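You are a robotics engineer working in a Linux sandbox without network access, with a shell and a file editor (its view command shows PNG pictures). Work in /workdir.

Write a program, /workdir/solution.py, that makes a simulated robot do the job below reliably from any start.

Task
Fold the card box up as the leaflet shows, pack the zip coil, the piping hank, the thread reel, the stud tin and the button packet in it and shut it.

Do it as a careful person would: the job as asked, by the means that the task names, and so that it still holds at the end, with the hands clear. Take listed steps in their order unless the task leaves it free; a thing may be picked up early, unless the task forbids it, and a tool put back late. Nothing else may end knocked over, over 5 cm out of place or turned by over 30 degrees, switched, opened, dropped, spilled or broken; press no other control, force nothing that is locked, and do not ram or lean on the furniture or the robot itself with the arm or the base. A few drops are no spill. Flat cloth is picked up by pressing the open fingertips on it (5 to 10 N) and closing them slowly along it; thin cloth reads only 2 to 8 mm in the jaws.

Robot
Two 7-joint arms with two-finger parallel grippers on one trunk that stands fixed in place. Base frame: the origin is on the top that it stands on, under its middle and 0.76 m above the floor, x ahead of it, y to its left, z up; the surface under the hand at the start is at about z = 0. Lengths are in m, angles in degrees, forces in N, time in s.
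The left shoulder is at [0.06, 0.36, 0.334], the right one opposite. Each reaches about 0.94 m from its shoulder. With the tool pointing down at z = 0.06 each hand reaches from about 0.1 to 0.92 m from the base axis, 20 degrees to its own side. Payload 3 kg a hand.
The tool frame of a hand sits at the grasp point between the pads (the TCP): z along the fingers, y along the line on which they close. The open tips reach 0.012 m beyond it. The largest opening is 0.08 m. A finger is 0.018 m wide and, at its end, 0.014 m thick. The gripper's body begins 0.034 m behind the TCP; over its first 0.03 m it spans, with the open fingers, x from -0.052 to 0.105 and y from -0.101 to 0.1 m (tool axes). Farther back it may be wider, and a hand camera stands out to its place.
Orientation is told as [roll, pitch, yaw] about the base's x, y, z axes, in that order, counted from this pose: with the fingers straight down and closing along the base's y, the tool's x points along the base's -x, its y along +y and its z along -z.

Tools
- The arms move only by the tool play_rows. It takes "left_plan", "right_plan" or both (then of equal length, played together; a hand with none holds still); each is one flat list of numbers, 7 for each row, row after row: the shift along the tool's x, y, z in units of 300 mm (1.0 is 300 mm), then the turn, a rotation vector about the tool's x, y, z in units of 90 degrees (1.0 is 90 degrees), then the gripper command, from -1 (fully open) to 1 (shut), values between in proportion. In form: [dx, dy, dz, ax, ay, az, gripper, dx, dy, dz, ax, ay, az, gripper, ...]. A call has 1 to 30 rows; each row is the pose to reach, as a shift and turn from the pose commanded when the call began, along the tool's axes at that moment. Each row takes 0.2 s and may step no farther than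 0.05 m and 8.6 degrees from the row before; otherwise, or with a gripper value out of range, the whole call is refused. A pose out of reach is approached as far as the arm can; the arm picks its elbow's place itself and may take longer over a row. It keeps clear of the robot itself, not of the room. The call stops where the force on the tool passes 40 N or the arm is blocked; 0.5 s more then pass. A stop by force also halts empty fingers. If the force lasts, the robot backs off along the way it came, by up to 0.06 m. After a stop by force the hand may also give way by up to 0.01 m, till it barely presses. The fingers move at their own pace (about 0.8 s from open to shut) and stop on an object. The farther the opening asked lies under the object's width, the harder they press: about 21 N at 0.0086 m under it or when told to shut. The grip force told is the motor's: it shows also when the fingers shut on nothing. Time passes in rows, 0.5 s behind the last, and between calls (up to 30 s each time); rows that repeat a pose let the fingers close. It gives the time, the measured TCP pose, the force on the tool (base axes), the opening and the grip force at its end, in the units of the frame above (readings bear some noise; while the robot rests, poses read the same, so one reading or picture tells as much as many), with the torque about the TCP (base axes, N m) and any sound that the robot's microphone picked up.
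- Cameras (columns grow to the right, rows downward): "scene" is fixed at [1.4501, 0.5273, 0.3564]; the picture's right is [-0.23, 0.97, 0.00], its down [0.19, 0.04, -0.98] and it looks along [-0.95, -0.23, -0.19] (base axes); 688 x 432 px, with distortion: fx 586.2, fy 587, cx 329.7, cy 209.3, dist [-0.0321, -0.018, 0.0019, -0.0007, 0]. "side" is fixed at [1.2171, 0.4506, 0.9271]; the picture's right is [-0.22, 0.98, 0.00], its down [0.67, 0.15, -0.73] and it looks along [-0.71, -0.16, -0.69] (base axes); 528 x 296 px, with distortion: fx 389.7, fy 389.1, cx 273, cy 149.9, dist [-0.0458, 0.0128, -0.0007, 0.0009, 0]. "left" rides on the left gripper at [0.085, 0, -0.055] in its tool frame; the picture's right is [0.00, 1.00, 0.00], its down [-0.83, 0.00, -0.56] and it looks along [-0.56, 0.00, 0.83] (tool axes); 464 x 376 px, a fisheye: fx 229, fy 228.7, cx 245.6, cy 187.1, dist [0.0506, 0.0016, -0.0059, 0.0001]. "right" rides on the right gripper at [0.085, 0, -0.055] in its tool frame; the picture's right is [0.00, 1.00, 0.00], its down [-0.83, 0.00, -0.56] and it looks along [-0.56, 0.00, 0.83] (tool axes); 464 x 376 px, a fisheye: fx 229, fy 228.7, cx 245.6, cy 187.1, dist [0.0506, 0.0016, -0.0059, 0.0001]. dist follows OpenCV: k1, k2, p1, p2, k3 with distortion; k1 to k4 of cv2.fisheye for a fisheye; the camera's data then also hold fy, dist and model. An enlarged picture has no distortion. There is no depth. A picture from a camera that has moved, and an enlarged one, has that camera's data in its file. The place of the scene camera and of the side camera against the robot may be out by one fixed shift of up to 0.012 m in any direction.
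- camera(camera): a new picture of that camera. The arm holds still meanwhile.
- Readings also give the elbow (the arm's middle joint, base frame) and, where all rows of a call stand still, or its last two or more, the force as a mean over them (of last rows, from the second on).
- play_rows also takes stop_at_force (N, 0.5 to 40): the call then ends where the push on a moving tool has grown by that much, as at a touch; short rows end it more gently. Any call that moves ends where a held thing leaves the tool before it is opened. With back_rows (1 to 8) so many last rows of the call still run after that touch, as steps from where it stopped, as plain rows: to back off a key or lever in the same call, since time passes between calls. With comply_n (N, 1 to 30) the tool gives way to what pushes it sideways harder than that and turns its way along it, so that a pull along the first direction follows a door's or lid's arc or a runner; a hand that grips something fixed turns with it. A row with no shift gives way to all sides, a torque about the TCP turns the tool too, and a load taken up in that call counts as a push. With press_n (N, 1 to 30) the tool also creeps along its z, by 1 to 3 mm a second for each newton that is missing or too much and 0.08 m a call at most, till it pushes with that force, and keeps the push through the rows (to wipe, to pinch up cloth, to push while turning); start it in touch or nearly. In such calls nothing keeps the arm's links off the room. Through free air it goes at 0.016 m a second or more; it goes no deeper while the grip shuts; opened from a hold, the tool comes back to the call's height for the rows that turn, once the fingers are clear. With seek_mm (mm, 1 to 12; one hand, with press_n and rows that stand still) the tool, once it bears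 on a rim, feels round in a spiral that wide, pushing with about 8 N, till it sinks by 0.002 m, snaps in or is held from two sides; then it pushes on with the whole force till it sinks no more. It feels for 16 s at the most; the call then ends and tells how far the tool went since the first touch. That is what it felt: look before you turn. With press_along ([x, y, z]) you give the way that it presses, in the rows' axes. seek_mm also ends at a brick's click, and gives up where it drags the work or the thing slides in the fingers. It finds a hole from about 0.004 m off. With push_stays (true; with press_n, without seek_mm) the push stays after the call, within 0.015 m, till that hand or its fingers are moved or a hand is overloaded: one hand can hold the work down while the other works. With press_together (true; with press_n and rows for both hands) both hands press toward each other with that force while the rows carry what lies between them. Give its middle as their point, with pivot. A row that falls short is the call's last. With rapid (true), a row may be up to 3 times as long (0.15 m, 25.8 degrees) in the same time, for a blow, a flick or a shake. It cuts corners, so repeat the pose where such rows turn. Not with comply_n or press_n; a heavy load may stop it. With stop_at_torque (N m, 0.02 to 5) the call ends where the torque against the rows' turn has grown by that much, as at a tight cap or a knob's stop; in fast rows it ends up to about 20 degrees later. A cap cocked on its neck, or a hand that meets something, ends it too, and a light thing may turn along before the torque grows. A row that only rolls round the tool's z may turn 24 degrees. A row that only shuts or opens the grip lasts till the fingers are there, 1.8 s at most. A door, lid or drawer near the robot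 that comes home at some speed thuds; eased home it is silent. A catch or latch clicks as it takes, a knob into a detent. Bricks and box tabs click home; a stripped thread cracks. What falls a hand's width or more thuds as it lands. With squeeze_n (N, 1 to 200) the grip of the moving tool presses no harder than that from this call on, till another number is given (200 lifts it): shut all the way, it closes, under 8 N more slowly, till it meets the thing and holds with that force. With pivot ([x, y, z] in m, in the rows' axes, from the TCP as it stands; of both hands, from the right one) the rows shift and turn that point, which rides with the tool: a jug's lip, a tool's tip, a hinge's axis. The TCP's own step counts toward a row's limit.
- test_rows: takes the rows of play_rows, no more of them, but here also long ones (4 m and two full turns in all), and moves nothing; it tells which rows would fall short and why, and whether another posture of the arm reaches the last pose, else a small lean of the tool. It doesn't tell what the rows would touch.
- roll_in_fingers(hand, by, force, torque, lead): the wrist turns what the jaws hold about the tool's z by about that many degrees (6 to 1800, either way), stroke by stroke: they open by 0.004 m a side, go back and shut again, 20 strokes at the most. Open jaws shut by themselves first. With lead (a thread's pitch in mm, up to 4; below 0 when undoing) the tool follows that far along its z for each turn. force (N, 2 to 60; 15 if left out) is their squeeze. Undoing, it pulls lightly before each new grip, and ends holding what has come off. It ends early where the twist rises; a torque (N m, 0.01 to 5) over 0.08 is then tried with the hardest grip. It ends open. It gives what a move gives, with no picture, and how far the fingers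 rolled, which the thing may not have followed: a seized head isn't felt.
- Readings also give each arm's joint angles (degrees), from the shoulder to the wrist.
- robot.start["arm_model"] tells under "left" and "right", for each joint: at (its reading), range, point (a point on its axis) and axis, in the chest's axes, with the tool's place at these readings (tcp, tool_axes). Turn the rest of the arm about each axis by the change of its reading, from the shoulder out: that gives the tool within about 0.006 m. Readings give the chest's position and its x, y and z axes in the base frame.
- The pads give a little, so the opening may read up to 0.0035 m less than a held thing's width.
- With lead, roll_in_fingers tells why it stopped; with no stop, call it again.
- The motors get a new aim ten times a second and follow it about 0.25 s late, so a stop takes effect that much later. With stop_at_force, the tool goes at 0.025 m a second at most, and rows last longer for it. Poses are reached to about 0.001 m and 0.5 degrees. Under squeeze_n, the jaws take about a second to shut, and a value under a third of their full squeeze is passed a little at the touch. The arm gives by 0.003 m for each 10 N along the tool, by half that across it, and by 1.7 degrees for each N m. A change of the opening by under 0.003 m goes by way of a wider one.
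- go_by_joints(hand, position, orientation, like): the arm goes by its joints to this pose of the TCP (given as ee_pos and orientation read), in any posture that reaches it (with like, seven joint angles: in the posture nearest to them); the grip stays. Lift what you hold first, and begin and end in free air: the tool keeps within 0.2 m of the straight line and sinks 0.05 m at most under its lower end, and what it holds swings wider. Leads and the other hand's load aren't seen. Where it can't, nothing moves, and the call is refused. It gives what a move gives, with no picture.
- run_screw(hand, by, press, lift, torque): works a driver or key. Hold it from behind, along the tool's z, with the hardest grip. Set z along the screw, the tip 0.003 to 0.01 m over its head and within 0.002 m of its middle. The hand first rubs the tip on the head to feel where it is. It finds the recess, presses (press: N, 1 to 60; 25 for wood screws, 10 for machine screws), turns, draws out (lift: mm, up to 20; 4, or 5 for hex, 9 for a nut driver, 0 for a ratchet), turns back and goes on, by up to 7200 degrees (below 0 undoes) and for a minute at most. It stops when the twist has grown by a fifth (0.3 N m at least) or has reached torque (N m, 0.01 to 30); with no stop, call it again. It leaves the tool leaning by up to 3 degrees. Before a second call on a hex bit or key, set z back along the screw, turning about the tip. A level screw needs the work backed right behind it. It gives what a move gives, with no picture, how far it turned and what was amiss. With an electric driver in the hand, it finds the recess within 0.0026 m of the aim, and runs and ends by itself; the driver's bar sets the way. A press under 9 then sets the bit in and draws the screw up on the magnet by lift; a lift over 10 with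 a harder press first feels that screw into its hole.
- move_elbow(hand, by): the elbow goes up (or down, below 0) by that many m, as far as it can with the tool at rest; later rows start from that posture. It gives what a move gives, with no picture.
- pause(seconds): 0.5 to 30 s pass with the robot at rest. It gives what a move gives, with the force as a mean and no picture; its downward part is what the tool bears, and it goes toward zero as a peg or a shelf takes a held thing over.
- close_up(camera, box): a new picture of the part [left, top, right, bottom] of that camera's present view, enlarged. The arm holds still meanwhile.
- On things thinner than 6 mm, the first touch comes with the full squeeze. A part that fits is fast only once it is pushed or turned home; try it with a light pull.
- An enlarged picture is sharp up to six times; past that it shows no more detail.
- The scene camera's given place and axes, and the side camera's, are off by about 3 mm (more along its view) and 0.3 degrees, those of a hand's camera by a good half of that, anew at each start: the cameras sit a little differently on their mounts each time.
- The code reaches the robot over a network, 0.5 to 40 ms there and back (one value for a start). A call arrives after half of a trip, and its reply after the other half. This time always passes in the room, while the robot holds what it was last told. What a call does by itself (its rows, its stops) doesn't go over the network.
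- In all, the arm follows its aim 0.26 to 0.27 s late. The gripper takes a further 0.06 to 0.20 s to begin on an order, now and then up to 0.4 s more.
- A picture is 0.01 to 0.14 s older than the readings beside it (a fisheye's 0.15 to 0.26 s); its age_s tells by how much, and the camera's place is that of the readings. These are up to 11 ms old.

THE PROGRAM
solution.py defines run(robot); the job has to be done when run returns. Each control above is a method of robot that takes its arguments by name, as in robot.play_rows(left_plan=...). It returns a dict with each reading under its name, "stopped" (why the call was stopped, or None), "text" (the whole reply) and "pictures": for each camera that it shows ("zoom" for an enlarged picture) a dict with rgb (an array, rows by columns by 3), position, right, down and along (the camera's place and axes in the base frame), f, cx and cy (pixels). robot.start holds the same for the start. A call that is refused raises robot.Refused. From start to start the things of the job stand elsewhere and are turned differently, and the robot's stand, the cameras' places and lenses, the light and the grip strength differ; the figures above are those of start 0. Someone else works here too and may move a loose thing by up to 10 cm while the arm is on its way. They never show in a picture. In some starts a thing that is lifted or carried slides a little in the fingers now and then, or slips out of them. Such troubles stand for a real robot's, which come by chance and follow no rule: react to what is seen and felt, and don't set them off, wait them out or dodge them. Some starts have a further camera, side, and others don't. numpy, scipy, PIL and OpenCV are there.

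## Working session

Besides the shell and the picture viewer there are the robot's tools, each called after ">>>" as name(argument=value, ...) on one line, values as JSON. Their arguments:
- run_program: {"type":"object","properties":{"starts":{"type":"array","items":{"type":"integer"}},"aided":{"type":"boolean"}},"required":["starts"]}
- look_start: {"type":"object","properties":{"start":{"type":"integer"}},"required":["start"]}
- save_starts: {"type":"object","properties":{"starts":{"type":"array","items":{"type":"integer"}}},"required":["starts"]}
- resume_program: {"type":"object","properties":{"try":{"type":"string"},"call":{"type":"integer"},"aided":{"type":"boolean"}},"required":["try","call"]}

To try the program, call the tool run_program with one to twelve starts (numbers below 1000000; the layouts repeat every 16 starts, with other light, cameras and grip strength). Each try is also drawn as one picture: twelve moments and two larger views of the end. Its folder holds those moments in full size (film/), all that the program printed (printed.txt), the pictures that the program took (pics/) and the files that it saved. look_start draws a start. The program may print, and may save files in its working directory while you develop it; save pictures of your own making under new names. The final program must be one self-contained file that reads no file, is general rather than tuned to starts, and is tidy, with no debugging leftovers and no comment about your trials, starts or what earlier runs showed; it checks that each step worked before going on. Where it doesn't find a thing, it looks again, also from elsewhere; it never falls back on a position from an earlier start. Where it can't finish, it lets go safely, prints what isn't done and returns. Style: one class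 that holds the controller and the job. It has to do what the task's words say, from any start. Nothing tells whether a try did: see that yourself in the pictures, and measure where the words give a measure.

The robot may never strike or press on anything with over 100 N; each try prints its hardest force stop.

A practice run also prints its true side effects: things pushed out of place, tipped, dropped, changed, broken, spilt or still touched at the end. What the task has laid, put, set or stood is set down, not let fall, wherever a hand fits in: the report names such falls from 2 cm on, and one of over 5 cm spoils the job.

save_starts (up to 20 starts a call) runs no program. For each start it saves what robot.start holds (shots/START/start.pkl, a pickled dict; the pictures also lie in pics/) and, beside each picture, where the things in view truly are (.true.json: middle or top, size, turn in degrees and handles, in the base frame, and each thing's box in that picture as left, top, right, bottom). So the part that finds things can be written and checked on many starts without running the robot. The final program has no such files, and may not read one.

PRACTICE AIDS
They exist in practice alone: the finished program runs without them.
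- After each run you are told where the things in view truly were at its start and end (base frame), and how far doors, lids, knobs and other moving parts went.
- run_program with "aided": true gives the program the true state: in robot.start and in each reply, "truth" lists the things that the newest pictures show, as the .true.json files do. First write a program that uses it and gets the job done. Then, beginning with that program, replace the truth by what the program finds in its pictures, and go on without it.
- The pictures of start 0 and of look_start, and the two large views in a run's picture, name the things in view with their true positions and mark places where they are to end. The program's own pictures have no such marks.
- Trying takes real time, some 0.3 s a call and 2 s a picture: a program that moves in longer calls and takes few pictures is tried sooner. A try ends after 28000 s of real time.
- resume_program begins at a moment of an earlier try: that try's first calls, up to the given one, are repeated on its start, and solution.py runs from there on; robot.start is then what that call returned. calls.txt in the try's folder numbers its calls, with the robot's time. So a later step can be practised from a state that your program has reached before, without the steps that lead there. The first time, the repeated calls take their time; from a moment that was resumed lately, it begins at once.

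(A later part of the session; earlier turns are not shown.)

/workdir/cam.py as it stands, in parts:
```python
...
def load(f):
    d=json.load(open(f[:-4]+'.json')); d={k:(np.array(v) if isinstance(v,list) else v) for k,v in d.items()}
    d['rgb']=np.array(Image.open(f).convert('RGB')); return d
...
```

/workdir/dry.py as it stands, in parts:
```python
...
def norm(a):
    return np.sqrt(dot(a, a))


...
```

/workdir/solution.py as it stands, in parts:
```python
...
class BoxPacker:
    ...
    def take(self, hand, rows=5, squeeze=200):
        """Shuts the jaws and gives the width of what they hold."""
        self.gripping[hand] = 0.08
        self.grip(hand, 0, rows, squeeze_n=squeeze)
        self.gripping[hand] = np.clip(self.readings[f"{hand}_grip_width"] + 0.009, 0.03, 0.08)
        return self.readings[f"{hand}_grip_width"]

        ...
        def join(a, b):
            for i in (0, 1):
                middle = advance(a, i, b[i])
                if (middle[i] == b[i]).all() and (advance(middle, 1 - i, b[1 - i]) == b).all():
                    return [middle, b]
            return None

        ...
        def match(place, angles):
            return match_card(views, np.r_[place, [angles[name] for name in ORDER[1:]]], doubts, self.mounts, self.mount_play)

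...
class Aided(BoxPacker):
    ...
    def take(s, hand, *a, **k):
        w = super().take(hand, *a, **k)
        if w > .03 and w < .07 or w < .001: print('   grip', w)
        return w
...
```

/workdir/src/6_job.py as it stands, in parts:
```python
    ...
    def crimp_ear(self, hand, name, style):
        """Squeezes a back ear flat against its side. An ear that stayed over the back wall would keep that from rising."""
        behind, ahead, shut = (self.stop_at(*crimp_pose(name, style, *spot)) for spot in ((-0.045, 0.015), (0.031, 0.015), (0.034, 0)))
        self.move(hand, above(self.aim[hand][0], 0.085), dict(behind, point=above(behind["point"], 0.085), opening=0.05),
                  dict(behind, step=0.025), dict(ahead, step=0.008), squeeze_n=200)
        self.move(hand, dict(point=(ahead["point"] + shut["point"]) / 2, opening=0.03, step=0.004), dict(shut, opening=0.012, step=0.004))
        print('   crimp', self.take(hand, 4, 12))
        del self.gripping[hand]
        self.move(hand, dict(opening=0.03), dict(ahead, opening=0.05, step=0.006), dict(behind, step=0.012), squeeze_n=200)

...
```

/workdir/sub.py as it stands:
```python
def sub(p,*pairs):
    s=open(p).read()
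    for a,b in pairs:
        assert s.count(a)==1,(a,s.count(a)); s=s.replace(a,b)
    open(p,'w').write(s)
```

```bash
cd /workdir && cat src/4_motion.py
```

```text
# -------------------------------------------------------------------------------------------------------- controller

LATTICE = np.stack(np.meshgrid(np.arange(0.12, 0.47, 0.015), np.arange(0.07, 0.54, 0.015), np.arange(-186, 241, 6),
                               indexing="ij"), -1)


class BoxPacker:
    """The controller and the job. A stopped move raises InterruptedError, a step that can't be done RuntimeError."""

    def __init__(self, robot):
        self.robot = robot
        self.readings = dict(robot.start)
        self.aim = {hand: self.pose(hand) for hand in HANDS}
        self.opening = {hand: min(self.readings[f"{hand}_grip_width"], 0.08) for hand in HANDS}
        self.taken = {hand: self.joints(hand) for hand in HANDS}
        self.random = np.random.default_rng(0)
        self.busy, self.gripping, self.shunned, self.tried = [], {}, [], {name: [] for name in GOODS}
        self.place, self.locked, self.rolls, self.clicks = None, False, 0, 0
        self.angles = dict.fromkeys(PANELS, 0.0)
        self.leaflet = self.leaflet_foot = self.tray = np.eye(3), -9 * X, np.zeros(3), np.zeros(3)
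        self.tray_place, self.tray_home, self.table_edge = None, None, np.inf
        self.goods, self.packed, self.unseen = {}, {}, set()
        self.mounts, self.mount_play, self.tints = np.zeros((len(CAMERAS), 6)), MOUNT_PLAY, np.zeros((len(CAMERAS), 4), np.float32)

    # ------------------------------------------------------------------------------------------ readings and moves

    def call(self, control, **arguments):
        reply = getattr(self.robot, control)(**arguments)
        self.readings.update(reply)
        self.clicks += sum(line.count("click") for line in reply["text"].splitlines() if line.startswith("heard"))
        return reply

    def pose(self, hand):
        rotation = Rotation.from_euler("xyz", self.readings[f"{hand}_orientation"], degrees=True).as_matrix() @ DOWN
        return np.array(self.readings[f"{hand}_ee_pos"]), rotation

    def joints(self, hand):
        return np.radians(SIGNS[hand] * self.readings[f"{hand}_joint angles"] + OFFSETS)

    def force(self, hand):
        return np.array(self.readings[f"{hand}_force"])

    def on_table(self, point, rotation=np.eye(3)):
        """A pose given in the box's frame, in the base frame."""
        frame, origin = place_frame(self.place)
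        return origin + frame @ point, frame @ rotation

    def play(self, hand, rows, **options):
        """Plays rows of (point, rotation, opening). Card may slip from the jaws unheeded unless they have taken it."""
        while rows:
            origin, axes = self.aim[hand]
            part = list(itertools.takewhile(lambda row: np.trace(axes.T @ row[1]) > -0.9, rows[:30]))
            plan = [np.r_[axes.T @ (p - origin) / 0.3, Rotation.from_matrix(axes.T @ r).as_rotvec() / (np.pi / 2), 1 - w / 0.04]
                    for p, r, w in part]
            reply = self.call("play_rows", **{f"{hand}_plan": np.concatenate(plan).tolist()}, **options)
            stop = reply["stopped"] or ("out of reach" if "out of reach" in reply["text"] else "")
            self.aim[hand], self.opening[hand], rows = part[-1][:2], part[-1][2], rows[len(part):]
            if stop:
                self.aim.update({h: self.pose(h) for h in HANDS if h == hand or "force" in stop or "left the tool" in stop})
                self.shunned += [(hand, self.taken[hand])] * (stop == "out of reach")
                slip = re.search(r"row (\d+).*left the tool", stop)
                if not slip or hand in self.gripping:
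                    raise InterruptedError(stop)
                rows = part[max(int(slip[1]) - 2, 0):] + rows

    def move(self, hand, *stops, step=0.04, **options):
        """Goes straight from stop to stop; each is a point or a dict of `point`, `rotation`, `opening`, `step`."""
        (point, rotation), opening, rows = self.aim[hand], self.opening[hand], []
        for stop in stops:
            stop = stop if isinstance(stop, dict) else dict(point=stop)
            goal, facing, opening = stop.get("point", point), stop.get("rotation", rotation), stop.get("opening", opening)
            spin = Rotation.from_matrix(rotation.T @ facing).as_rotvec()
            count = max(1, int(np.ceil(max(norm(goal - point) / stop.get("step", step), np.degrees(norm(spin)) / 8))))
            rows += [(point + (goal - point) * k, rotation @ Rotation.from_rotvec(spin * k).as_matrix(), opening)
                     for k in np.arange(1, count + 1) / count]
            point, rotation = goal, facing
        self.play(hand, rows, **options)

    def grip(self, hand, opening, rows=4, **options):
        self.play(hand, [(*self.aim[hand], opening)] * rows, **options)

    def push(self, hand, way, newtons, step, ease=False):
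        """Creeps along a way until the hand pushes with that force, or back if it may ease; tells whether it does."""
        for _ in range(6):
            missing = newtons + self.force(hand) @ way
            if ease and missing < -3:
                self.move(hand, self.aim[hand][0] + way * missing / 4000, step=step)
                return True
            if missing < 1.5 + 0.04 * newtons:
                return True
            self.move(hand, self.aim[hand][0] + way * np.clip(missing / 3000, 0.001, 0.0035), step=step)
        return False

    def take(self, hand, rows=5, squeeze=200):
        """Shuts the jaws and gives the width of what they hold."""
        self.gripping[hand] = 0.08
        self.grip(hand, 0, rows, squeeze_n=squeeze)
        self.gripping[hand] = np.clip(self.readings[f"{hand}_grip_width"] + 0.009, 0.03, 0.08)
        return self.readings[f"{hand}_grip_width"]

    def release(self, hand):
        if hand in self.gripping:
            self.grip(hand, self.gripping[hand], 3, squeeze_n=200)
            del self.gripping[hand]

    def let_go(self):
        """Opens what grips and lifts the hands that are at work, the one that came last first."""
        while self.busy:
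            hand = self.busy.pop()
            for aside in (0, 0, 0.02, 0.04):
                with contextlib.suppress(InterruptedError):
                    self.release(hand)
                    point = self.pose(hand)[0]
                    point += aside * unit((point - FOOT[OTHER[hand]]) * [1, 1, 0])
                    self.move(hand, dict(point=point + Z * 0.003, step=0.004), above(point))
                    break

    # -------------------------------------------------------------------------------------------------- clearances

    def room_for_spheres(self, centres, radii):
        """Clearance of spheres on a forearm or hand from the leaflet, the tray, the robot's pole and its feet."""
        x, y, z = np.moveaxis(centres, -1, 0)
        room = np.minimum(block_distance(centres, self.leaflet) - 0.01, block_distance(centres, self.tray))
        room = np.minimum(room, np.hypot(x + 0.11 * z, y) - np.interp(z, [0.16, 0.17, 0.38, 0.45], [0.075, 0.04, 0.04, 0.065]))
        to_foot = np.sqrt((x - FOOT["left"][0]) ** 2 + (np.abs(y) - FOOT["left"][1]) ** 2 + np.maximum(z - 0.12, 0) ** 2)
        walls = np.minimum(np.minimum(x + 0.21, 0.85 - x), np.minimum(y + 0.53, 0.85 - y))
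        return (np.minimum(np.minimum(room, to_foot - 0.107), walls) - radii).min(-1)

    def room_for_arm(self, hand, spheres, blocks):
        """Clearance of an arm from the room, both shoulders and the tall parts of the box."""
        links = ARM & ~PALM
        room = np.minimum(self.room_for_spheres(spheres[..., ARM, :], RADII[ARM]), (spheres[..., links, 2] - RADII[links]).min(-1) - 0.07)
        room = np.minimum(room, sphere_gap(spheres[..., WRIST, :], RADII[WRIST], spheres[..., SHOULDER, :], RADII[SHOULDER]) + 0.006)
        shoulder = FOOT[OTHER[hand]] + np.outer((0.17, 0.25, 0.333), Z)
        room = np.minimum(room, sphere_gap(spheres[..., ARM, :], RADII[ARM], shoulder, np.full(3, 0.06)))
        for block in blocks:
            room = np.minimum(room, (block_distance(spheres[..., links, :], block) - RADII[links]).min(-1))
        return room

    @staticmethod
    def card_blocks(place, states, least_height=0.0):
        frame, origin = place_frame(place)
        return [(frame @ r, origin + frame @ s, low, high) for state in states for r, s, low, high in raised_blocks(state).values()
                if s[2] + np.maximum(r[2] * low, r[2] * high).sum() > least_height]

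    def overhang(self, places, rim):
        """How far the box's weight lies beyond a safe line inside the table's left edge."""
        s = np.sin(np.radians(places[..., 2]))
        weight = np.maximum(-0.04 * s, -0.08 * s) if rim[:, 0].min() < -0.25 else np.maximum(0.035, -0.07 * s)
        return places[..., 1] + weight + 0.035 - self.table_edge

    def supported(self, job, places):
        """Whether the spots of the box on which a job presses lie on the table."""
        spots = places[..., 1:2] + np.array(job.get("pressed", (0,))) * np.sin(np.radians(places[..., 2:]))
        return (spots < self.table_edge - 0.003).all(-1) | ("pressed" not in job)

    def room_for_box(self, places, rim, leeway=0.0):
        """Clearance of the card's rim at the places. What lies flat passes under the robot's foot and pole."""
        yaw = np.radians(places[..., 2:])
        c, s = np.cos(yaw), np.sin(yaw)
        x, y = places[..., :1] + c * rim[:, 0] - s * rim[:, 1], places[..., 1:2] + s * rim[:, 0] + c * rim[:, 1]
        ground = np.stack([x, y, 0 * x], -1)
        room = np.minimum(block_distance(ground, self.leaflet_foot), block_distance(ground + np.outer(rim[:, 2], Z), self.tray))
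        up = rim[:, 2] > 0.008
        behind, aside = FOOT["left"][0] - x[..., up], y[..., up] - FOOT["left"][1]
        to_foot = np.hypot(behind - np.clip(behind, 0, 0.1), aside + 0.004) - 0.094
        room[..., up] = np.minimum(room[..., up], np.minimum(to_foot, np.hypot(x[..., up], y[..., up]) - 0.055))
        return np.minimum(np.minimum(room, x + 0.22).min(-1), leeway - self.overhang(places, rim))

    # ---------------------------------------------------------------------------------------------------- postures

    def postures(self, hand, options, place, blocks, step=9.0, most=60, avoid=None):
        """Postures that carry a hand through options of a bundle: arrays of clearance, merit, option and joint path."""
        if not options["options"]:
            return None
        frame, origin = place_frame(place)
        points, rotations = origin + options["points"] @ frame.T, frame @ options["rotations"]
        palm = points[..., None, :] + SPHERES[PALM, 1:4] @ np.swapaxes(rotations, -1, -2)
        room = np.minimum(self.room_for_spheres(palm, RADII[PALM]),
                          self.room_for_spheres(tip_spheres(points, rotations, options["width"]), 0.012)).min(1)
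        if avoid is not None:
            pressed = (points[:, -1, 1] < self.table_edge - 0.015) | (options["width"] == 0.08)
            apart = sphere_gap(palm[:, -1, None, None], RADII[PALM], avoid[..., WRIST, :], RADII[WRIST]).min(2).max(1)
            room = np.where(pressed, np.minimum(room, apart), -1)
        wrist = norm(points - 0.207 * rotations[..., 2] - FOOT[hand] - 0.333 * Z).min(1)
        rank = np.minimum(room, 0.018) + options["merit"] + 0.3 * np.minimum(wrist - 0.3, 0)
        chosen = [i for i in np.argsort(-rank) if room[i] > -0.003 and wrist[i] > 0.19][:most]
        if not chosen:
            return None
        joints, index = solve_arm(hand, points[chosen, 0], rotations[chosen, 0], step)
        index, (low, high) = np.array(chosen)[index], LIMITS[hand]
        clear, path = np.minimum(room[index], 0.018), np.zeros((len(index), 0, 7))
        for k in range(points.shape[1]):
            if not len(index):
                return None
            if k:
                joints, miss = follow(hand, joints, points[index, k], rotations[index, k])
                clear = np.where(miss > 0.003, -1, clear)
            slack = np.minimum(joints - low, high - joints)
            slack[:, 3] = np.minimum(2 * slack[:, 3], -0.6 - joints[:, 3])
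            clear = np.minimum(clear, np.minimum(0.15 * (slack.min(1) - 0.06), self.room_for_arm(hand, arm_spheres(hand, joints), blocks)))
            path, good = np.concatenate([path, joints[:, None]], 1), clear > -0.003
            joints, index, clear, path = joints[good], index[good], clear[good], path[good]
        if not len(index):
            return None
        start = path[:, 0]
        merit = (options["merit"][index] - 0.004 * start[:, 2] ** 2 - 0.002 * np.abs(start[:, 4]) - 0.008 * (np.abs(start[:, 1]) < 0.1)
                 - 0.001 * np.abs(start - self.joints(hand)).sum(1) + self.random.normal(0, 0.0005, len(index)))
        for posture in (q for name, q in self.shunned if name == hand):
            clear[np.abs(start - posture).max(1) < 0.2] = -0.002
        return clear, merit, index, path

    def plan_hand(self, hand, work, hold, place, job):
        """The best postures for `hand` to do the work while the other one holds, or keeps away if `hold` is None."""
        other, states = OTHER[hand], job["states"]
        blocks = self.card_blocks(place, states, 0.075)
        found = self.postures(hand, work, place, [] if job.get("moves with the lid") else blocks)
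        if found is None:
            return None
        clear, merit, index, path = found
        best = []
        for i in np.argsort(-clear - merit):
            if len(best) < 10 and all(np.abs(path[i, 0] - path[j, 0]).max() > 0.45 for j in best):
                best.append(i)
        spheres = arm_spheres(hand, path[best])
        if hold is None:
            idle = np.vstack([self.joints(other), PARKED[other]])
            room = np.minimum(self.room_in_passing(other, idle, self.card_blocks(place, states)) + 0.01, 0.018)
            partner = room, np.r_[0.006, 0, 0, 0], None, idle[:, None]
        else:
            partner = self.postures(other, hold, place, blocks, 15.0, 36, spheres)
            if partner is None:
                return None
        partner_spheres, plan = arm_spheres(other, partner[3]), None
        for i, poses in zip(best, spheres):
            both, alive = np.minimum(partner[0], clear[i]), np.arange(len(partner[0]))
            for pose, k in [(pose, -1) for pose in poses[::-1]] + [(poses[k and -1], k) for k in range(partner[3].shape[1] - 1)]:
                alive = alive[both[alive] + merit[i] + partner[1][alive] > (plan["score"] if plan else -0.1)]
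                if len(alive):
                    both[alive] = np.minimum(both[alive], sphere_gap(partner_spheres[alive, k], RADII, pose, RADII))
            score = both[alive] + merit[i] + partner[1][alive] + 5 * np.minimum(both[alive], 0)
            if len(alive) and (plan is None or score.max() > plan["score"]):
                j = alive[score.argmax()]
                plan = dict(score=score.max(), clear=both[j], hand=hand, work=work["options"][index[i]],
                            hold=hold and hold["options"][partner[2][j]], postures={hand: path[i, 0], other: partner[3][j, 0]})
< truncated lines 246-273 >
...   for block in blocks:
            room = np.minimum(room, (block_distance(centres, block) - radii).min(-1) - 0.01)
        return room

    def wish(self, hand, joints, target):
        """A posture worth trying next: the hand shifted, the arm parked, or something on the way to the target."""
        kind, noise = self.random.integers(6), self.random.normal(0, 1, 7)
        if kind < 2:
            tool = joint_frames(hand, joints[None])[:, 7]
            joints = follow(hand, joints[None], tool[:, :3, 3] + 0.08 * noise[:3] + 0.1 * kind * Z, tool[:, :3, :3])[0][0]
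        elif kind == 2:
            joints = np.r_[PARKED[hand][self.random.integers(len(PARKED[hand]))][:6], (joints[6] + target[6]) / 2]
        else:
            joints = joints + (target - joints) * self.random.uniform(0, 1.2) + 0.2 * (kind - 3) * noise
        return np.clip(joints, LIMITS[hand][0] + 0.1, LIMITS[hand][1] - 0.1)

    def route(self, goal, direct):
        """Pairs of postures that lead to a goal with one arm moving at a time, found by growing a tree from either end."""
        ends, blocks = np.array([[self.joints(hand) for hand in HANDS], goal]), self.card_blocks(self.place, [self.angles])
        rooms = np.array([[self.room_in_passing(HANDS[i], end[i:i + 1], blocks, end[1 - i])[0] for i in (0, 1)] for end in ends])

        def advance(pair, i, posture):
            line = np.linspace(pair[i], posture, int(np.abs(posture - pair[i]).max() / 0.06) + 2)
            need = (rooms[:, i] + 0.03 * np.abs(line[:, None] - ends[:, i]).max(2)).min(1) - 0.003
            free = self.room_in_passing(HANDS[i], line, blocks, pair[1 - i]) > np.minimum(need, 0.012)
            moved = pair.copy()
            moved[i] = line[-1 if free.all() else max(free.argmin() - 2, 0)]
            return moved

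        def join(a, b):
            for i in (0, 1):
                middle = advance(a, i, b[i])
                if (middle[i] == b[i]).all() and (advance(middle, 1 - i, b[1 - i]) == b).all():
                    return [middle, b]
            return None

        trees, path = [[[end]] for end in ends], [*ends] if direct and join(*ends) else None
        for attempt in range(1200 * (rooms[1].min() > -0.01)):
            if path:
                break
            grown, met, i = trees[attempt % 2], trees[1 - attempt % 2], self.random.integers(2)
            branch = grown[int(len(grown) * self.random.uniform() ** 0.6)] if attempt % 10 > 1 else grown[0]
            node = advance(branch[-1], i, self.wish(HANDS[i], branch[-1][i], met[0][0][i]))
            if np.abs(node - branch[-1]).max() > 0.15 and abs(node[i, 1]) > 0.1:
                grown.append(branch + [node])
                for nearest in [min(met, key=lambda b: np.abs(b[-1] - node).sum()), met[self.random.integers(len(met))]]:
                    if not path and join(*(node, nearest[-1])[::-1 if attempt % 2 else 1]):
                        path = (grown[-1] + nearest[::-1])[::-1 if attempt % 2 else 1]
        route, at = path and [path[0]], 0
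        while path and at < len(path) - 1:
            for k in range(len(path) - 1 if direct or at else 1, at, -1):
                steps = join(path[at], path[k])
                if steps:
                    break
            route, at = route + (steps or [path[k]]), k
        return route

    @staticmethod
    def legs(hand, start, goal):
        """Splits a move by joints so that the tool keeps near a straight line in each leg."""
        for count in itertools.count(1):
            track = joint_frames(hand, np.linspace(start, goal, 8 * count + 1))[:, 7, :3, 3]
            parts = [track[8 * i:8 * i + 9] for i in range(count)]
            if all(norm(p - np.linspace(p[0], p[-1], 9)).max() < 0.12 and p[:, 2].min() > p[[0, -1], 2].min() - 0.03 for p in parts):
                break
        choices = [[start + (goal - start) * (i + d) / count for d in (0, -0.15, 0.15, -0.3, 0.3)] for i in range(1, count)]
        return [next((q for q in c if abs(q[1]) > 0.1), c[0]) for c in choices] + [goal]

    def travel(self, hand, start, goal):
        """Moves one arm by its joints and tells whether it kept to the way."""
        for posture in self.legs(hand, start, goal):
            tool = joint_frames(hand, posture)[7]
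            try:
                reply = self.call("go_by_joints", hand=hand, position=tool[:3, 3].tolist(),
                                  orientation=Rotation.from_matrix(tool[:3, :3] @ DOWN).as_euler("xyz", degrees=True).tolist(),
                                  like=(SIGNS[hand] * (np.degrees(posture) - OFFSETS)).tolist())
            except self.robot.Refused:
                return False
            self.aim[hand] = self.pose(hand) if reply["stopped"] else (tool[:3, 3], tool[:3, :3])
            if reply["stopped"] or np.abs(self.joints(hand) - posture).max() > 0.25:
                return False
        return True

    def take_postures(self, goals):
        """Brings both arms to their postures; where one refuses or strays, a new route is found from there."""
        self.taken = goals
        for attempt in range(4):
            route = self.route([goals[hand] for hand in HANDS], attempt == 0)
            if route is None:
                break
            if all(self.travel(hand, a[i], b[i]) for a, b in zip(route, route[1:]) for i, hand in enumerate(HANDS)
                   if np.abs(b[i] - a[i]).max() > 0.01):
                return True
        self.shunned += list(goals.items())
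        return False

    def hover(self, hands, spot, height, yaws=range(0, 360, 30)):
        """Brings one of the hands to look down on a spot of the table; gives that hand, or None."""
        shifts = [np.zeros(3)] + [turn(Z, a) @ X * r for a in range(0, 360, 60) for r in (0.06, 0.12)]
        options = [option([(np.r_[spot[:2], height - 0.03] + shift, turn(Z, yaw) @ DOWN)],
                          -0.1 * norm(shift) - 0.1 * max(shift @ turn(Z, yaw)[:, 0], 0)) for yaw in yaws for shift in shifts]
        plan = self.plan_alone(options, 0.08, hands)
        return plan["hand"] if plan and self.take_postures(plan["postures"]) else None

    # --------------------------------------------------------------------------------------------- placing the box

    def box_ways(self):
        """The cost of sliding the box to each place of the lattice, and a function that gives the way there."""
        rim, nodes = card_rim(self.angles), LATTICE.reshape(-1, 3)
        leeway = max(self.overhang(self.place, rim) + 0.006, 0)
        room = np.concatenate([self.room_for_box(part, rim, leeway) for part in np.array_split(nodes, 20)])
        least = min(self.room_for_box(self.place, rim, leeway) - 0.004, 0.002)
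        toll = np.where(room > least, 1 + 300 * np.maximum(0.012 - room, 0), np.inf)
        grid, links = np.arange(len(nodes)).reshape(LATTICE.shape[:3]), []
        for step in [s for s in itertools.product((-1, 0, 1), repeat=3) if s > (0, 0, 0)]:
            a, b = (grid[tuple(slice(max(k * d, 0), n + min(k * d, 0)) for d, n in zip(step, grid.shape))].ravel() for k in (1, -1))
            cost = place_span(nodes[a], nodes[b]) * (toll[a] + toll[b]) / 2
            links.append(np.c_[a, b, cost][np.isfinite(cost)])
        near = np.flatnonzero((place_span(nodes, self.place) < 0.03) & np.isfinite(toll))
        links.append(np.c_[np.full(len(near), len(nodes)), near, (place_span(nodes[near], self.place) + 1e-6) * toll[near]])
        a, b, cost = np.vstack(links).T
        graph = sparse.csr_matrix((cost, (a.astype(int), b.astype(int))), shape=(len(nodes) + 1,) * 2)
        costs, previous = dijkstra(graph, directed=False, indices=len(nodes), return_predecessors=True)

        def way_to(node):
            way = []
            while node != len(nodes):
                way, node = [nodes[node]] + way, previous[node]
            way, kept = np.array([self.place] + way), [0]
            rooms = np.minimum(self.room_for_box(way, rim, leeway), 0.011) - 0.001
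            while kept[-1] < len(way) - 1:
                at = kept[-1]
                kept.append(next(k for k in range(len(way) - 1, at, -1) if k == at + 1 or (
                    self.room_for_box(place_line(way[at], way[k], 0.012), rim, leeway) > np.interp(
                        np.linspace(at, k, len(place_line(way[at], way[k], 0.012))), np.arange(len(way)), rooms)).all()))
            return np.vstack([way[:1]] + [place_line(way[a], way[b], 0.03)[1:] for a, b in zip(kept, kept[1:])])

        return costs[:-1], way_to

    def ease(self, job, places):
        """A quick guess at how well the arms can do a job at the places."""
        pairs = [(work, hold) for work, hold in job["pairs"] if work["options"] and (hold is None or hold["options"])]
        if not pairs:
            return np.zeros(len(places))
        work, hold = pairs[len(pairs) // 2]
        spots = [b["points"][:, 1:, :2].mean(0) for b in (work, hold or work)]
        yaw = np.radians(places[:, 2:])
        spots = [np.stack([places[:, :1] + np.cos(yaw) * s[:, 0] - np.sin(yaw) * s[:, 1],
                           places[:, 1:2] + np.sin(yaw) * s[:, 0] + np.cos(yaw) * s[:, 1], 0 * yaw * s[:, 0]], -1) for s in spots]
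        to_foot = [norm(s - FOOT["left"]).min(1) for s in spots]
        free = sum(np.minimum(block_distance(s, self.leaflet_foot).min(1), 0.1) for s in spots)
        leftwards = (spots[0].mean(1) - spots[1].mean(1)) @ (0.5, 0.85, 0)
        return 0.5 * free + np.max([np.minimum(to_foot[a], 0.32) + np.minimum(to_foot[1 - a], 0.22) + 0.25 * s * leftwards
                                    for a, s in ((0, 1), (1, -1))], 0)

    def find_place(self, job, rim, ahead):
        """The way to a place where the job, and if possible the jobs ahead, can be done with room to spare."""
        costs, way_to = self.box_ways()
        low, high = job.get("yaws", (-999, 999))
        places = LATTICE.reshape(-1, 3)
        nodes = np.flatnonzero(np.isfinite(costs) & (places[:, 2] > low) & (places[:, 2] < high) & self.supported(job, places + 0.004 * Y))
        room = np.concatenate([self.room_for_box(part, rim) for part in np.array_split(places[nodes], 20)])
        nodes, room = nodes[room > 0.007], room[room > 0.007]
        places = places[nodes]
        promise = self.ease(job, places) + sum(0.5 * self.ease(j, places) for j in ahead) + np.minimum(room, 0.025) - 0.12 * costs[nodes]
        best, best_worth = None, 0.0
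        for attempt in range(min(90, len(places))):
            i = promise.argmax()
            span = place_span(places, places[i])
            promise -= np.where(span < 0.03, 1, 0.02 * np.exp(-span / 0.08))
            plan = self.plan_job(job, places[i])
            worth = plan and min(plan["clear"], room[i], 0.012) * (1 + sum(
                j.get("yaws", (-999,))[0] < places[i, 2] and self.plan_job(j, places[i]) is not None for j in ahead))
            if plan and worth > best_worth:
                best, best_worth = nodes[i], worth
            if best_worth >= np.interp(attempt, [0, 12, 30, 60], [0.011 * (1 + len(ahead)), 0.011, 0.008, 0.004]):
                break
        return None if best is None else way_to(best)

    def slide_box(self, way):
        """Slides the box along a way, in as many grips as that takes."""
        for _ in range(4):
            grips = grip_options(self.angles)
            for count in sorted({len(way), 2 * len(way) // 3 + 1, len(way) // 3 + 1, 3, 2} & set(range(2, len(way) + 1)))[::-1]:
                frames = [place_frame(place) for place in way[:count]]
                plan = self.plan_alone([option([(o + f @ g["pose"][0], f @ g["pose"][1]) for f, o in frames], g["merit"], grip=g)
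                                        for g in grips], 0.04)
                if plan:
                    break
            else:
                break
            if not self.take_postures(plan["postures"]):
                continue
            if not self.confirm_place():
                break
            with contextlib.suppress(InterruptedError):
                self.drag(plan["hand"], plan["work"]["grip"], way[1:count])
            self.let_go()
            self.measure()
            if count == len(way) or place_span(self.place, way[count - 1]) > 0.03:
                break
            way = np.vstack([self.place, way[count:]])

    def drag(self, hand, grip, places):
        point, rotation = self.on_table(*grip["pose"])
        self.busy.append(hand)
        self.move(hand, dict(point=above(point), rotation=rotation, opening=grip["width"]), squeeze_n=200)
        if "floor" in grip["panels"]:
            self.move(hand, point + Z * 0.012, dict(point=point + Z * 0.001, step=0.004), dict(point=point - Z * 0.002, step=0.001))
            self.push(hand, -Z, 6, 0.001)
            self.gripping[hand] = 0.08
            self.grip(hand, SLOT_SPAN - 0.008, 6, squeeze_n=12)
            held = abs(self.readings[f"{hand}_grip_width"] - SLOT_SPAN) < 0.003
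        else:
            self.move(hand, point, step=0.02)
            held = self.take(hand, squeeze=15) > 0.001
        if held and len(places):
            sunk = self.aim[hand][0] - point
            try:
                self.move(hand, *[dict(point=o + f @ grip["pose"][0] + sunk, rotation=f @ grip["pose"][1])
                                  for f, o in map(place_frame, places)], step=0.008 if "floor" in grip["panels"] else 0.014)
            finally:
                point, rotation = self.pose(hand)
                frame = rotation @ grip["pose"][1].T
                yaw = np.degrees(np.arctan2(frame[1, 0], frame[0, 0]))
                self.place = np.r_[(point - frame @ grip["pose"][0])[:2], (yaw - places[-1, 2] + 180) % 360 - 180 + places[-1, 2]]

    def stage(self, make_job, ahead=(), arms=True):
        """Brings the box and both arms to where a job can be done, and gives the plan for it."""
        for attempt in range(8):
            job = make_job()
            rim = np.unique(np.vstack([card_rim(state) for state in job["states"] + [self.angles]]).round(4), axis=0)
            low, high = job.get("yaws", (-999, 999))
            fits = self.room_for_box(self.place, rim) > 0.001 and low - 10 < self.place[2] < high + 10
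            plan = self.plan_job(job, self.place) if fits else None
            if plan is None or plan["clear"] < (0.005 if attempt == 0 else 0.001):
                way = self.find_place(job, rim, [make() for make in ahead] if attempt == 0 else [])
                if way is None and plan is None:
                    break
                if way is not None:
                    self.slide_box(way)
                    if place_span(self.place, way[0]) > 0.003:
                        continue
            if plan and (not arms or self.take_postures(plan["postures"]) and self.confirm_place()):
                return plan
        raise RuntimeError("no place was found at which both hands reach the box")
```

```bash
cd /workdir && cp -r src old/src_b9 && python3 - <<'E'
from sub import sub
sub('src/6_job.py', ("        print('   crimp', self.take(hand, 4, 12))\n", "        self.take(hand, 4, 12)\n"))
E
cat > tidy.py <<'E'
import glob, re
s = ''.join(open(f).read() for f in sorted(glob.glob('src/*.py')))
out = [l for l in s.splitlines(True) if not re.match(r"\s*(self\.peak\(|print\('|self\.quality =|self\.score =)", l)]
open('solution.py', 'w').write(''.join(out))
E
python3 tidy.py && python3 -m py_compile solution.py && grep -n "print\|peak\|quality\|\.score" solution.py; wc solution.py; python3 -m pyflakes solution.py 2>&1 | head; cat fake.py | head -70
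```

```text
2048:                print("pack the", name)
2115:                print(task)
2151:            print("The box is folded, packed and shut.")
2154:            print(f"Stopped: {trouble}. Not done:", ", ".join(step for step, _ in steps))
  2156  15999 128732 solution.py
python3.13: No module named pyflakes
"""python3 fake.py N : dry-runs solution.py (kinematics only)"""
import pickle,json,glob,sys,time,numpy as np
import dry as S
from dry import Rotation as Rot
def o2R(o): return Rot.from_euler('xyz',o,degrees=True).as_matrix()@S.DOWN
class Fake:
    class Refused(Exception): pass
    def __init__(s,i):
        s.start=pickle.load(open(f'shots/{i}/start.pkl','rb')); T={}
        for f in glob.glob(f'shots/{i}/pics/*.true.json'):
            for t in json.load(open(f))['things']: T[t['name']]=t
        s.start['truth']=list(T.values()); s.st={k:v for k,v in s.start.items() if k not in ('truth','pictures')}; s.st['stopped']=None; s.st['text']=''; s.n=0
    def go_by_joints(s,hand,position,orientation,like=None):
        s.st['time']+=1.2+np.abs(np.array(like)-s.st[hand+'_joint angles']).max()/45
        s.st.update({hand+'_ee_pos':position,hand+'_orientation':orientation,hand+'_joint angles':like}); return dict(s.st)
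    def play_rows(s,**k):
        for h in S.HANDS:
            if h+'_plan' not in k: continue
            rows=np.array(k[h+'_plan']).reshape(-1,7); assert 0<len(rows)<=30 and np.isfinite(rows).all() and np.abs(rows[:,6]).max()<=1
            d=np.diff(np.vstack([np.zeros(7),rows]),axis=0); assert np.linalg.norm(d[:,:3],axis=1).max()*.3<=.05 and np.linalg.norm(d[:,3:6],axis=1).max()*90<=8.6,'step too long'
            p=np.array(s.st[h+'_ee_pos']); R=o2R(s.st[h+'_orientation']); q=np.radians(S.SIGNS[h]*s.st[h+'_joint angles']+S.OFFSETS)[None]
            for r in rows:
                P=p+R@r[:3]*.3; Q=R@Rot.from_rotvec(r[3:6]*np.pi/2).as_matrix(); q,e=S.follow(h,q,P[None],Q[None])
            if e>.002 or (q<S.LIMITS[h][0]).any() or (q>S.LIMITS[h][1]).any(): print('FAKE out of reach',h,e,np.degrees(q).round())
            w=(1-rows[-1,6])*.04; w=.074 if abs(w-.066)<1e-6 else max(w,.009 if k.get('squeeze_n')==24 else .003)
            s.st.update({h+'_ee_pos':P.tolist(),h+'_orientation':Rot.from_matrix(Q@S.DOWN).as_euler('xyz',degrees=True).tolist(),h+'_joint angles':S.SIGNS[h]*(np.degrees(q[0])-S.OFFSETS),h+'_grip_width':w})
        s.st['time']+=len(rows)*.2+.5; return dict(s.st,text='heard: click')
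    def camera(s,**k): return dict(s.st)
    close_up=pause=camera
A=S.Aided
EDGE=[.439,.485,.44,.436,.437,.437,.50,.44,.44,.433,.436,.535,.44,.49,.435,.44]
def survey(s):
    T=s.T; b=T['card box']; s.place=np.array([*b['centre'][:2],(b['yaw']-90+180)%360-180]); s.table_edge=EDGE[int(sys.argv[1])%16]
    t=T['leaflet']; frame,origin=S.place_frame(np.r_[(t['centre']-S.turn(S.Z,t['yaw'])@S.Y*.094)[:2],t['yaw']])
    s.leaflet = frame @ S.turn(S.X, 60), origin, np.array([-0.21, 0, -0.004]), np.array([0.21, 0.305, 0.004]); s.leaflet_foot = frame, origin, np.array([-0.21, 0, -1]), np.array([0.21, 0.19, 1])
    s.goods={n:np.r_[T[n]['centre'][:2],T[n]['yaw']+90] for n in S.GOODS}
    t=T['piping hank']; s.set_tray(np.r_[T['notions tray']['centre'][:2] if 'notions tray' in T else (t['centre']+S.turn(S.Z,t['yaw'])@[.036,0,0])[:2],t['yaw']])
    s.goods={n:np.r_[T[n]['centre'][:2],T[n]['yaw']+90] for n in S.GOODS}
_st=A.set_tray
def set_tray(s,p):
    if s.tray_place is not None: s.goods={n:g+(p-s.tray_place) for n,g in s.goods.items()}
    _st(s,p)
A.set_tray=set_tray
A.survey=survey; A.find_tray=lambda s,*a:None; A.peak=lambda s,*a:None; A.push=lambda s,*a,**k:True; A.view=lambda s,*a,**k:None; A.holds=lambda s,n:True
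def find_thing(s,name,views,centre,spread):
    if spread==.025 and name in s.goods: del s.goods[name]; s.packed[name]=np.r_[S.GOODS[name][3],0]
    return True
A.find_thing=find_thing
def measure(s,names=(),hands=None):
    if not names: return
    if hands: s.angles[names[0]]=8; return
    if 'side' in ' '.join(names) and len(names)==1:
        for e in S.EARS:
            if e.split()[0]==names[0].split()[0]: s.angles[e]=-35
    if 'back ear' in ' '.join(names): s.angles[names[0]]=90
    print('   t=%.0f cpu=%.0f'%(s.readings['time'],time.process_time()-s.t0),s.place.round(3))
A.measure=measure
if __name__=='__main__':
    S.FULL=len(sys.argv)>2; S.run(Fake(int(sys.argv[1])))
```

```bash
cd /workdir && timeout 100 python3 - <<'E'
import json,glob,re,numpy as np
for d in sorted(glob.glob('runs/077_*'))[:8]:
    L=json.load(open(d+'/log.json'))
    out=[]
    for i in range(1,len(L)-3):
        if L[i].get('call')=='play_rows' and L[i+1].get('call')=='camera' and L[i+2].get('call')=='close_up' and L[i+3].get('call')=='play_rows':
            a,b=L[i],L[i+2]
            if 'left_force' not in b: out.append('nf %.2f'%(b.get('time',0)-a['time'])); continue
            df=max(np.linalg.norm(np.subtract(a[h+'_force'],b[h+'_force'])) for h in ('left','right'))
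            dp=max(np.linalg.norm(np.subtract(a[h+'_ee_pos'],b[h+'_ee_pos'])) for h in ('left','right'))
            out.append('%d dt%.2f df%.1f dp%.1f'%(i,b['time']-a['time'],df,dp*1000))
    print(d, ' | '.join(out[-12:]))
E
```

```text
runs/077_start100 nf -90.40 | nf -140.60 | nf -361.60 | nf -495.70 | nf -572.40 | nf -619.50 | nf -695.60 | nf -745.20 | nf -1042.20 | nf -1045.60 | nf -1070.20
runs/077_start101 nf -111.10 | nf -120.80 | nf -381.30 | nf -457.50 | nf -542.60 | nf -553.90 | nf -611.90 | nf -671.30 | nf -752.70 | nf -946.20 | nf -949.50 | nf -972.80
runs/077_start102 
runs/077_start103 nf -43.10 | nf -54.90 | nf -123.80 | nf -333.40 | nf -393.40 | nf -476.50 | nf -524.00 | nf -592.00 | nf -638.30 | nf -828.50 | nf -831.80 | nf -855.30
runs/077_start104 nf -57.00 | nf -127.30 | nf -476.30 | nf -561.40 | nf -622.40 | nf -671.10 | nf -752.20 | nf -989.90 | nf -993.30 | nf -1017.40
runs/077_start105 nf -70.20 | nf -80.10 | nf -149.70 | nf -411.60 | nf -477.70 | nf -559.70 | nf -620.30 | nf -690.10 | nf -739.30 | nf -968.20 | nf -971.60 | nf -995.40
runs/077_start107 nf -62.10 | nf -113.00 | nf -356.00 | nf -412.90
runs/077_start109 nf -77.50 | nf -141.00 | nf -381.80 | nf -444.80 | nf -527.00 | nf -585.00 | nf -659.20 | nf -771.70 | nf -956.10 | nf -959.50 | nf -983.10
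```

>>> run_program(starts=[112,113,114,115,116,118,119,120,122,123,124,134])

```text
start 112: the program ran to its end; ended at 1016 s after 674 calls; force stops 1, the hardest at 40 N; side effects: none; picture: runs/080_start112/film.png
truly, at the start (base frame, m): card box middle [0.252, 0.255, 0.002], turned 87.0 degrees; zip coil middle [0.609, 0.349, 0.017], turned 171.0 degrees; card box inside top [0.251, 0.255, 0.003], turned 87.0 degrees; piping hank middle [0.595, 0.26, 0.016], turned 171.0 degrees; thread reel middle [0.528, 0.322, 0.018], turned 171.0 degrees; stud tin middle [0.512, 0.213, 0.015], turned 171.0 degrees; button packet middle [0.58, 0.166, 0.016], turned 171.0 degrees; card box right front ear middle [0.371, 0.377, 0.002], turned to -0.0 degrees (shut 90.0, open 0.0); card box right side middle [0.258, 0.383, 0.002], turned to 0.0 degrees (shut 90.0, open 0.0); card box front wall middle [0.366, 0.249, 0.002], turned to -0.0 degrees (shut 90.0, open 0.0); card box wall top middle [0.395, 0.248, 0.002], turned to -0.0 degrees (shut 90.0, open 0.0); card box inner wall middle [0.425, 0.247, 0.002], turned to -0.0 degrees (shut 90.0, open 0.0); card box right back ear middle [0.146, 0.388, 0.002], turned to 0.0 degrees (shut 90.0, open 0.0); notions tray middle [0.559, 0.266, 0.006], turned 171.0 degrees; leaflet middle [0.301, -0.117, 0.133], turned 172.0 degrees; card box left front ear middle [0.359, 0.122, 0.002], turned to -0.0 degrees (shut 90.0, open 0.0)
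truly, at the end (base frame, m): card box middle [0.324, 0.301, 0.002], turned -30.0 degrees; zip coil middle [0.268, 0.288, 0.016], turned -46.0 degrees; card box inside top [0.325, 0.303, 0.003], turned -30.0 degrees; piping hank middle [0.305, 0.355, 0.015], turned -30.0 degrees; thread reel middle [0.336, 0.293, 0.017], turned -39.0 degrees; stud tin middle [0.344, 0.246, 0.014], turned 51.0 degrees; button packet middle [0.389, 0.321, 0.015], turned -30.0 degrees; card box lid middle [0.328, 0.307, 0.051], turned to 94.5 degrees (shut 90.0, open 0.0); card box wall top middle [0.283, 0.229, 0.055], turned to 81.1 degrees (shut 90.0, open 0.0); card box inner wall middle [0.285, 0.232, 0.03], turned to 98.0 degrees (shut 90.0, open 0.0); card box back wall middle [0.368, 0.377, 0.028], turned to 87.8 degrees (shut 90.0, open 0.0); card box lid flap middle [0.287, 0.236, 0.026], turned to 85.3 degrees (shut 90.0, open 0.0); card box right lid wing middle [0.409, 0.258, 0.031], turned to 96.5 degrees (shut 90.0, open 0.0); card box left lid wing middle [0.243, 0.353, 0.03], turned to 91.4 degrees (shut 90.0, open 0.0); card box front wall middle [0.281, 0.226, 0.028], turned to 89.5 degrees (shut 90.0, open 0.0); card box right side middle [0.412, 0.251, 0.028], turned to 90.8 degrees (shut 90.0, open 0.0)
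truly, parts that move: card box right front ear turns from 90 (shut) to 0 (open) degrees: -0 at the start, -62.4 to 149.8 on the way, 89.6 at the end; card box right side turns from 90 (shut) to 0 (open) degrees: 0 at the start, 0 to 159.1 on the way, 90.8 at the end; card box front wall turns from 90 (shut) to 0 (open) degrees: -0 at the start, -1.3 to 90.5 on the way, 89.5 at the end; card box wall top turns from 90 (shut) to 0 (open) degrees: -0 at the start, -0.2 to 97.3 on the way, 81.1 at the end; card box inner wall turns from 90 (shut) to 0 (open) degrees: -0 at the start, -1.3 to 108 on the way, 98 at the end; card box right back ear turns from 90 (shut) to 0 (open) degrees: 0 at the start, -71.7 to 172 on the way, 89.5 at the end; card box left front ear turns from 90 (shut) to 0 (open) degrees: -0 at the start, -61.2 to 149.9 on the way, 89.6 at the end; card box left side turns from 90 (shut) to 0 (open) degrees: 0 at the start, 0 to 158.2 on the way, 89.9 at the end
fold the left side
fold the right side
fold the left front ear
fold the left front ear
fold the right front ear
fold the left back ear
fold the right back ear
fold the front wall
fold the front wall
fold the inner wall
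fold the tuck
fold the left wing
fold the right wing
fold the back wall
pack the thread reel
pack the stud tin
pack the stud tin
pack the button packet
pack the zip coil
pack the piping hank
shut the lid
The box is folded, packed and shut.

start 113: the program ran to its end; ended at 1045 s after 684 calls; force stops 1, the hardest at 43 N; side effects: none; picture: runs/080_start113/film.png
truly, at the start (base frame, m): card box middle [0.25, 0.243, 0.002], turned 95.0 degrees; zip coil middle [0.519, 0.179, 0.017], turned -3.0 degrees; card box inside top [0.248, 0.243, 0.003], turned 95.0 degrees; piping hank middle [0.524, 0.269, 0.016], turned -3.0 degrees; thread reel middle [0.597, 0.215, 0.018], turned -3.0 degrees; stud tin middle [0.601, 0.325, 0.015], turned -3.0 degrees; button packet middle [0.529, 0.364, 0.016], turned -3.0 degrees; notions tray middle [0.56, 0.267, 0.006], turned -3.0 degrees; leaflet middle [0.406, -0.085, 0.133], turned 166.0 degrees; card box left front ear middle [0.372, 0.124, 0.002], turned to -0.0 degrees (shut 90.0, open 0.0); card box inner wall middle [0.422, 0.257, 0.002], turned to -0.0 degrees (shut 90.0, open 0.0); card box right front ear middle [0.352, 0.379, 0.002], turned to -0.0 degrees (shut 90.0, open 0.0); card box wall top middle [0.393, 0.254, 0.002], turned to -0.0 degrees (shut 90.0, open 0.0); card box front wall middle [0.363, 0.252, 0.002], turned to -0.0 degrees (shut 90.0, open 0.0); card box right side middle [0.24, 0.371, 0.002], turned to 0.0 degrees (shut 90.0, open 0.0); iron heat dial middle [0.92, 0.015, 0.087], turned to 0.0 degrees (shut 0.0, open 270.0)
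truly, at the end (base frame, m): card box middle [0.341, 0.365, 0.002], turned -30.0 degrees; zip coil middle [0.283, 0.352, 0.016], turned -137.0 degrees; card box inside top [0.342, 0.366, 0.003], turned -30.0 degrees; piping hank middle [0.322, 0.419, 0.015], turned 151.0 degrees; thread reel middle [0.356, 0.362, 0.017], turned -137.0 degrees; stud tin middle [0.36, 0.309, 0.014], turned -138.0 degrees; button packet middle [0.403, 0.386, 0.015], turned 150.0 degrees; card box wall top middle [0.3, 0.292, 0.055], turned to 81.0 degrees (shut 90.0, open 0.0); card box front wall middle [0.298, 0.289, 0.028], turned to 89.5 degrees (shut 90.0, open 0.0); card box inner wall middle [0.302, 0.295, 0.03], turned to 98.2 degrees (shut 90.0, open 0.0); card box lid flap middle [0.304, 0.299, 0.026], turned to 85.2 degrees (shut 90.0, open 0.0); card box right front ear middle [0.363, 0.257, 0.028], turned to 89.6 degrees (shut 90.0, open 0.0); card box left front ear middle [0.237, 0.328, 0.028], turned to 89.6 degrees (shut 90.0, open 0.0); card box lid middle [0.345, 0.371, 0.051], turned to 94.6 degrees (shut 90.0, open 0.0); card box right lid wing middle [0.425, 0.322, 0.031], turned to 97.1 degrees (shut 90.0, open 0.0); card box right back ear middle [0.445, 0.402, 0.028], turned to 89.5 degrees (shut 90.0, open 0.0)
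truly, parts that move: card box left front ear turns from 90 (shut) to 0 (open) degrees: -0 at the start, -73.9 to 149.5 on the way, 89.6 at the end; card box inner wall turns from 90 (shut) to 0 (open) degrees: -0 at the start, -0 to 109.4 on the way, 98.2 at the end; card box right front ear turns from 90 (shut) to 0 (open) degrees: -0 at the start, -34.8 to 150.1 on the way, 89.6 at the end; card box wall top turns from 90 (shut) to 0 (open) degrees: -0 at the start, -0.3 to 98.1 on the way, 81 at the end; card box front wall turns from 90 (shut) to 0 (open) degrees: -0 at the start, -1.2 to 90.5 on the way, 89.5 at the end; card box right side turns from 90 (shut) to 0 (open) degrees: 0 at the start, 0 to 150.1 on the way, 90.4 at the end; iron heat dial turns from 0 (shut) to 270 (open) degrees: 0 at the start, 0 to 0 on the way, 0 at the end; card box left side turns from 90 (shut) to 0 (open) degrees: 0 at the start, 0 to 160.8 on the way, 90.1 at the end
fold the left side
fold the right side
fold the left front ear
fold the right front ear
fold the left back ear
fold the right back ear
fold the front wall
fold the inner wall
fold the tuck
fold the left wing
fold the right wing
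fold the back wall
pack the thread reel
pack the button packet
pack the stud tin
pack the piping hank
pack the zip coil
shut the lid
The box is folded, packed and shut.

start 114: the program ran to its end; ended at 1049 s after 714 calls; force stops 1, the hardest at 40 N; side effects: none; picture: runs/080_start114/film.png
truly, at the start (base frame, m): card box middle [0.235, 0.299, 0.002], turned 91.0 degrees; zip coil middle [0.607, 0.293, 0.017], turned -179.0 degrees; card box inside top [0.233, 0.299, 0.003], turned 91.0 degrees; piping hank middle [0.609, 0.203, 0.016], turned -179.0 degrees; thread reel middle [0.532, 0.252, 0.018], turned -179.0 degrees; stud tin middle [0.536, 0.142, 0.015], turned -179.0 degrees; button packet middle [0.611, 0.108, 0.016], turned -179.0 degrees; notions tray middle [0.573, 0.202, 0.006], turned -179.0 degrees; card box right front ear middle [0.345, 0.429, 0.002], turned to -0.0 degrees (shut 90.0, open 0.0); card box right side middle [0.232, 0.427, 0.002], turned to -0.0 degrees (shut 90.0, open 0.0); card box left front ear middle [0.35, 0.173, 0.002], turned to -0.0 degrees (shut 90.0, open 0.0); card box inner wall middle [0.408, 0.302, 0.002], turned to -0.0 degrees (shut 90.0, open 0.0); card box wall top middle [0.378, 0.302, 0.002], turned to -0.0 degrees (shut 90.0, open 0.0); card box front wall middle [0.348, 0.301, 0.002], turned to -0.0 degrees (shut 90.0, open 0.0); leaflet middle [0.289, -0.112, 0.133], turned 171.0 degrees; card box right back ear middle [0.12, 0.424, 0.002], turned to 0.0 degrees (shut 90.0, open 0.0)
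truly, at the end (base frame, m): card box middle [0.326, 0.302, 0.002], turned -30.0 degrees; zip coil middle [0.269, 0.288, 0.016], turned -28.0 degrees; card box inside top [0.327, 0.304, 0.003], turned -30.0 degrees; piping hank middle [0.307, 0.355, 0.015], turned -29.0 degrees; thread reel middle [0.339, 0.292, 0.017], turned 16.0 degrees; stud tin middle [0.344, 0.241, 0.014], turned -89.0 degrees; button packet middle [0.39, 0.321, 0.015], turned -29.0 degrees; card box lid middle [0.33, 0.308, 0.051], turned to 94.6 degrees (shut 90.0, open 0.0); card box wall top middle [0.285, 0.23, 0.055], turned to 81.4 degrees (shut 90.0, open 0.0); card box back wall middle [0.369, 0.378, 0.028], turned to 87.8 degrees (shut 90.0, open 0.0); card box inner wall middle [0.287, 0.233, 0.029], turned to 97.7 degrees (shut 90.0, open 0.0); card box lid flap middle [0.289, 0.237, 0.026], turned to 85.2 degrees (shut 90.0, open 0.0); card box left lid wing middle [0.245, 0.354, 0.03], turned to 92.4 degrees (shut 90.0, open 0.0); card box right lid wing middle [0.411, 0.259, 0.031], turned to 94.4 degrees (shut 90.0, open 0.0); card box front wall middle [0.283, 0.227, 0.028], turned to 89.5 degrees (shut 90.0, open 0.0); card box left side middle [0.238, 0.352, 0.028], turned to 89.8 degrees (shut 90.0, open 0.0)
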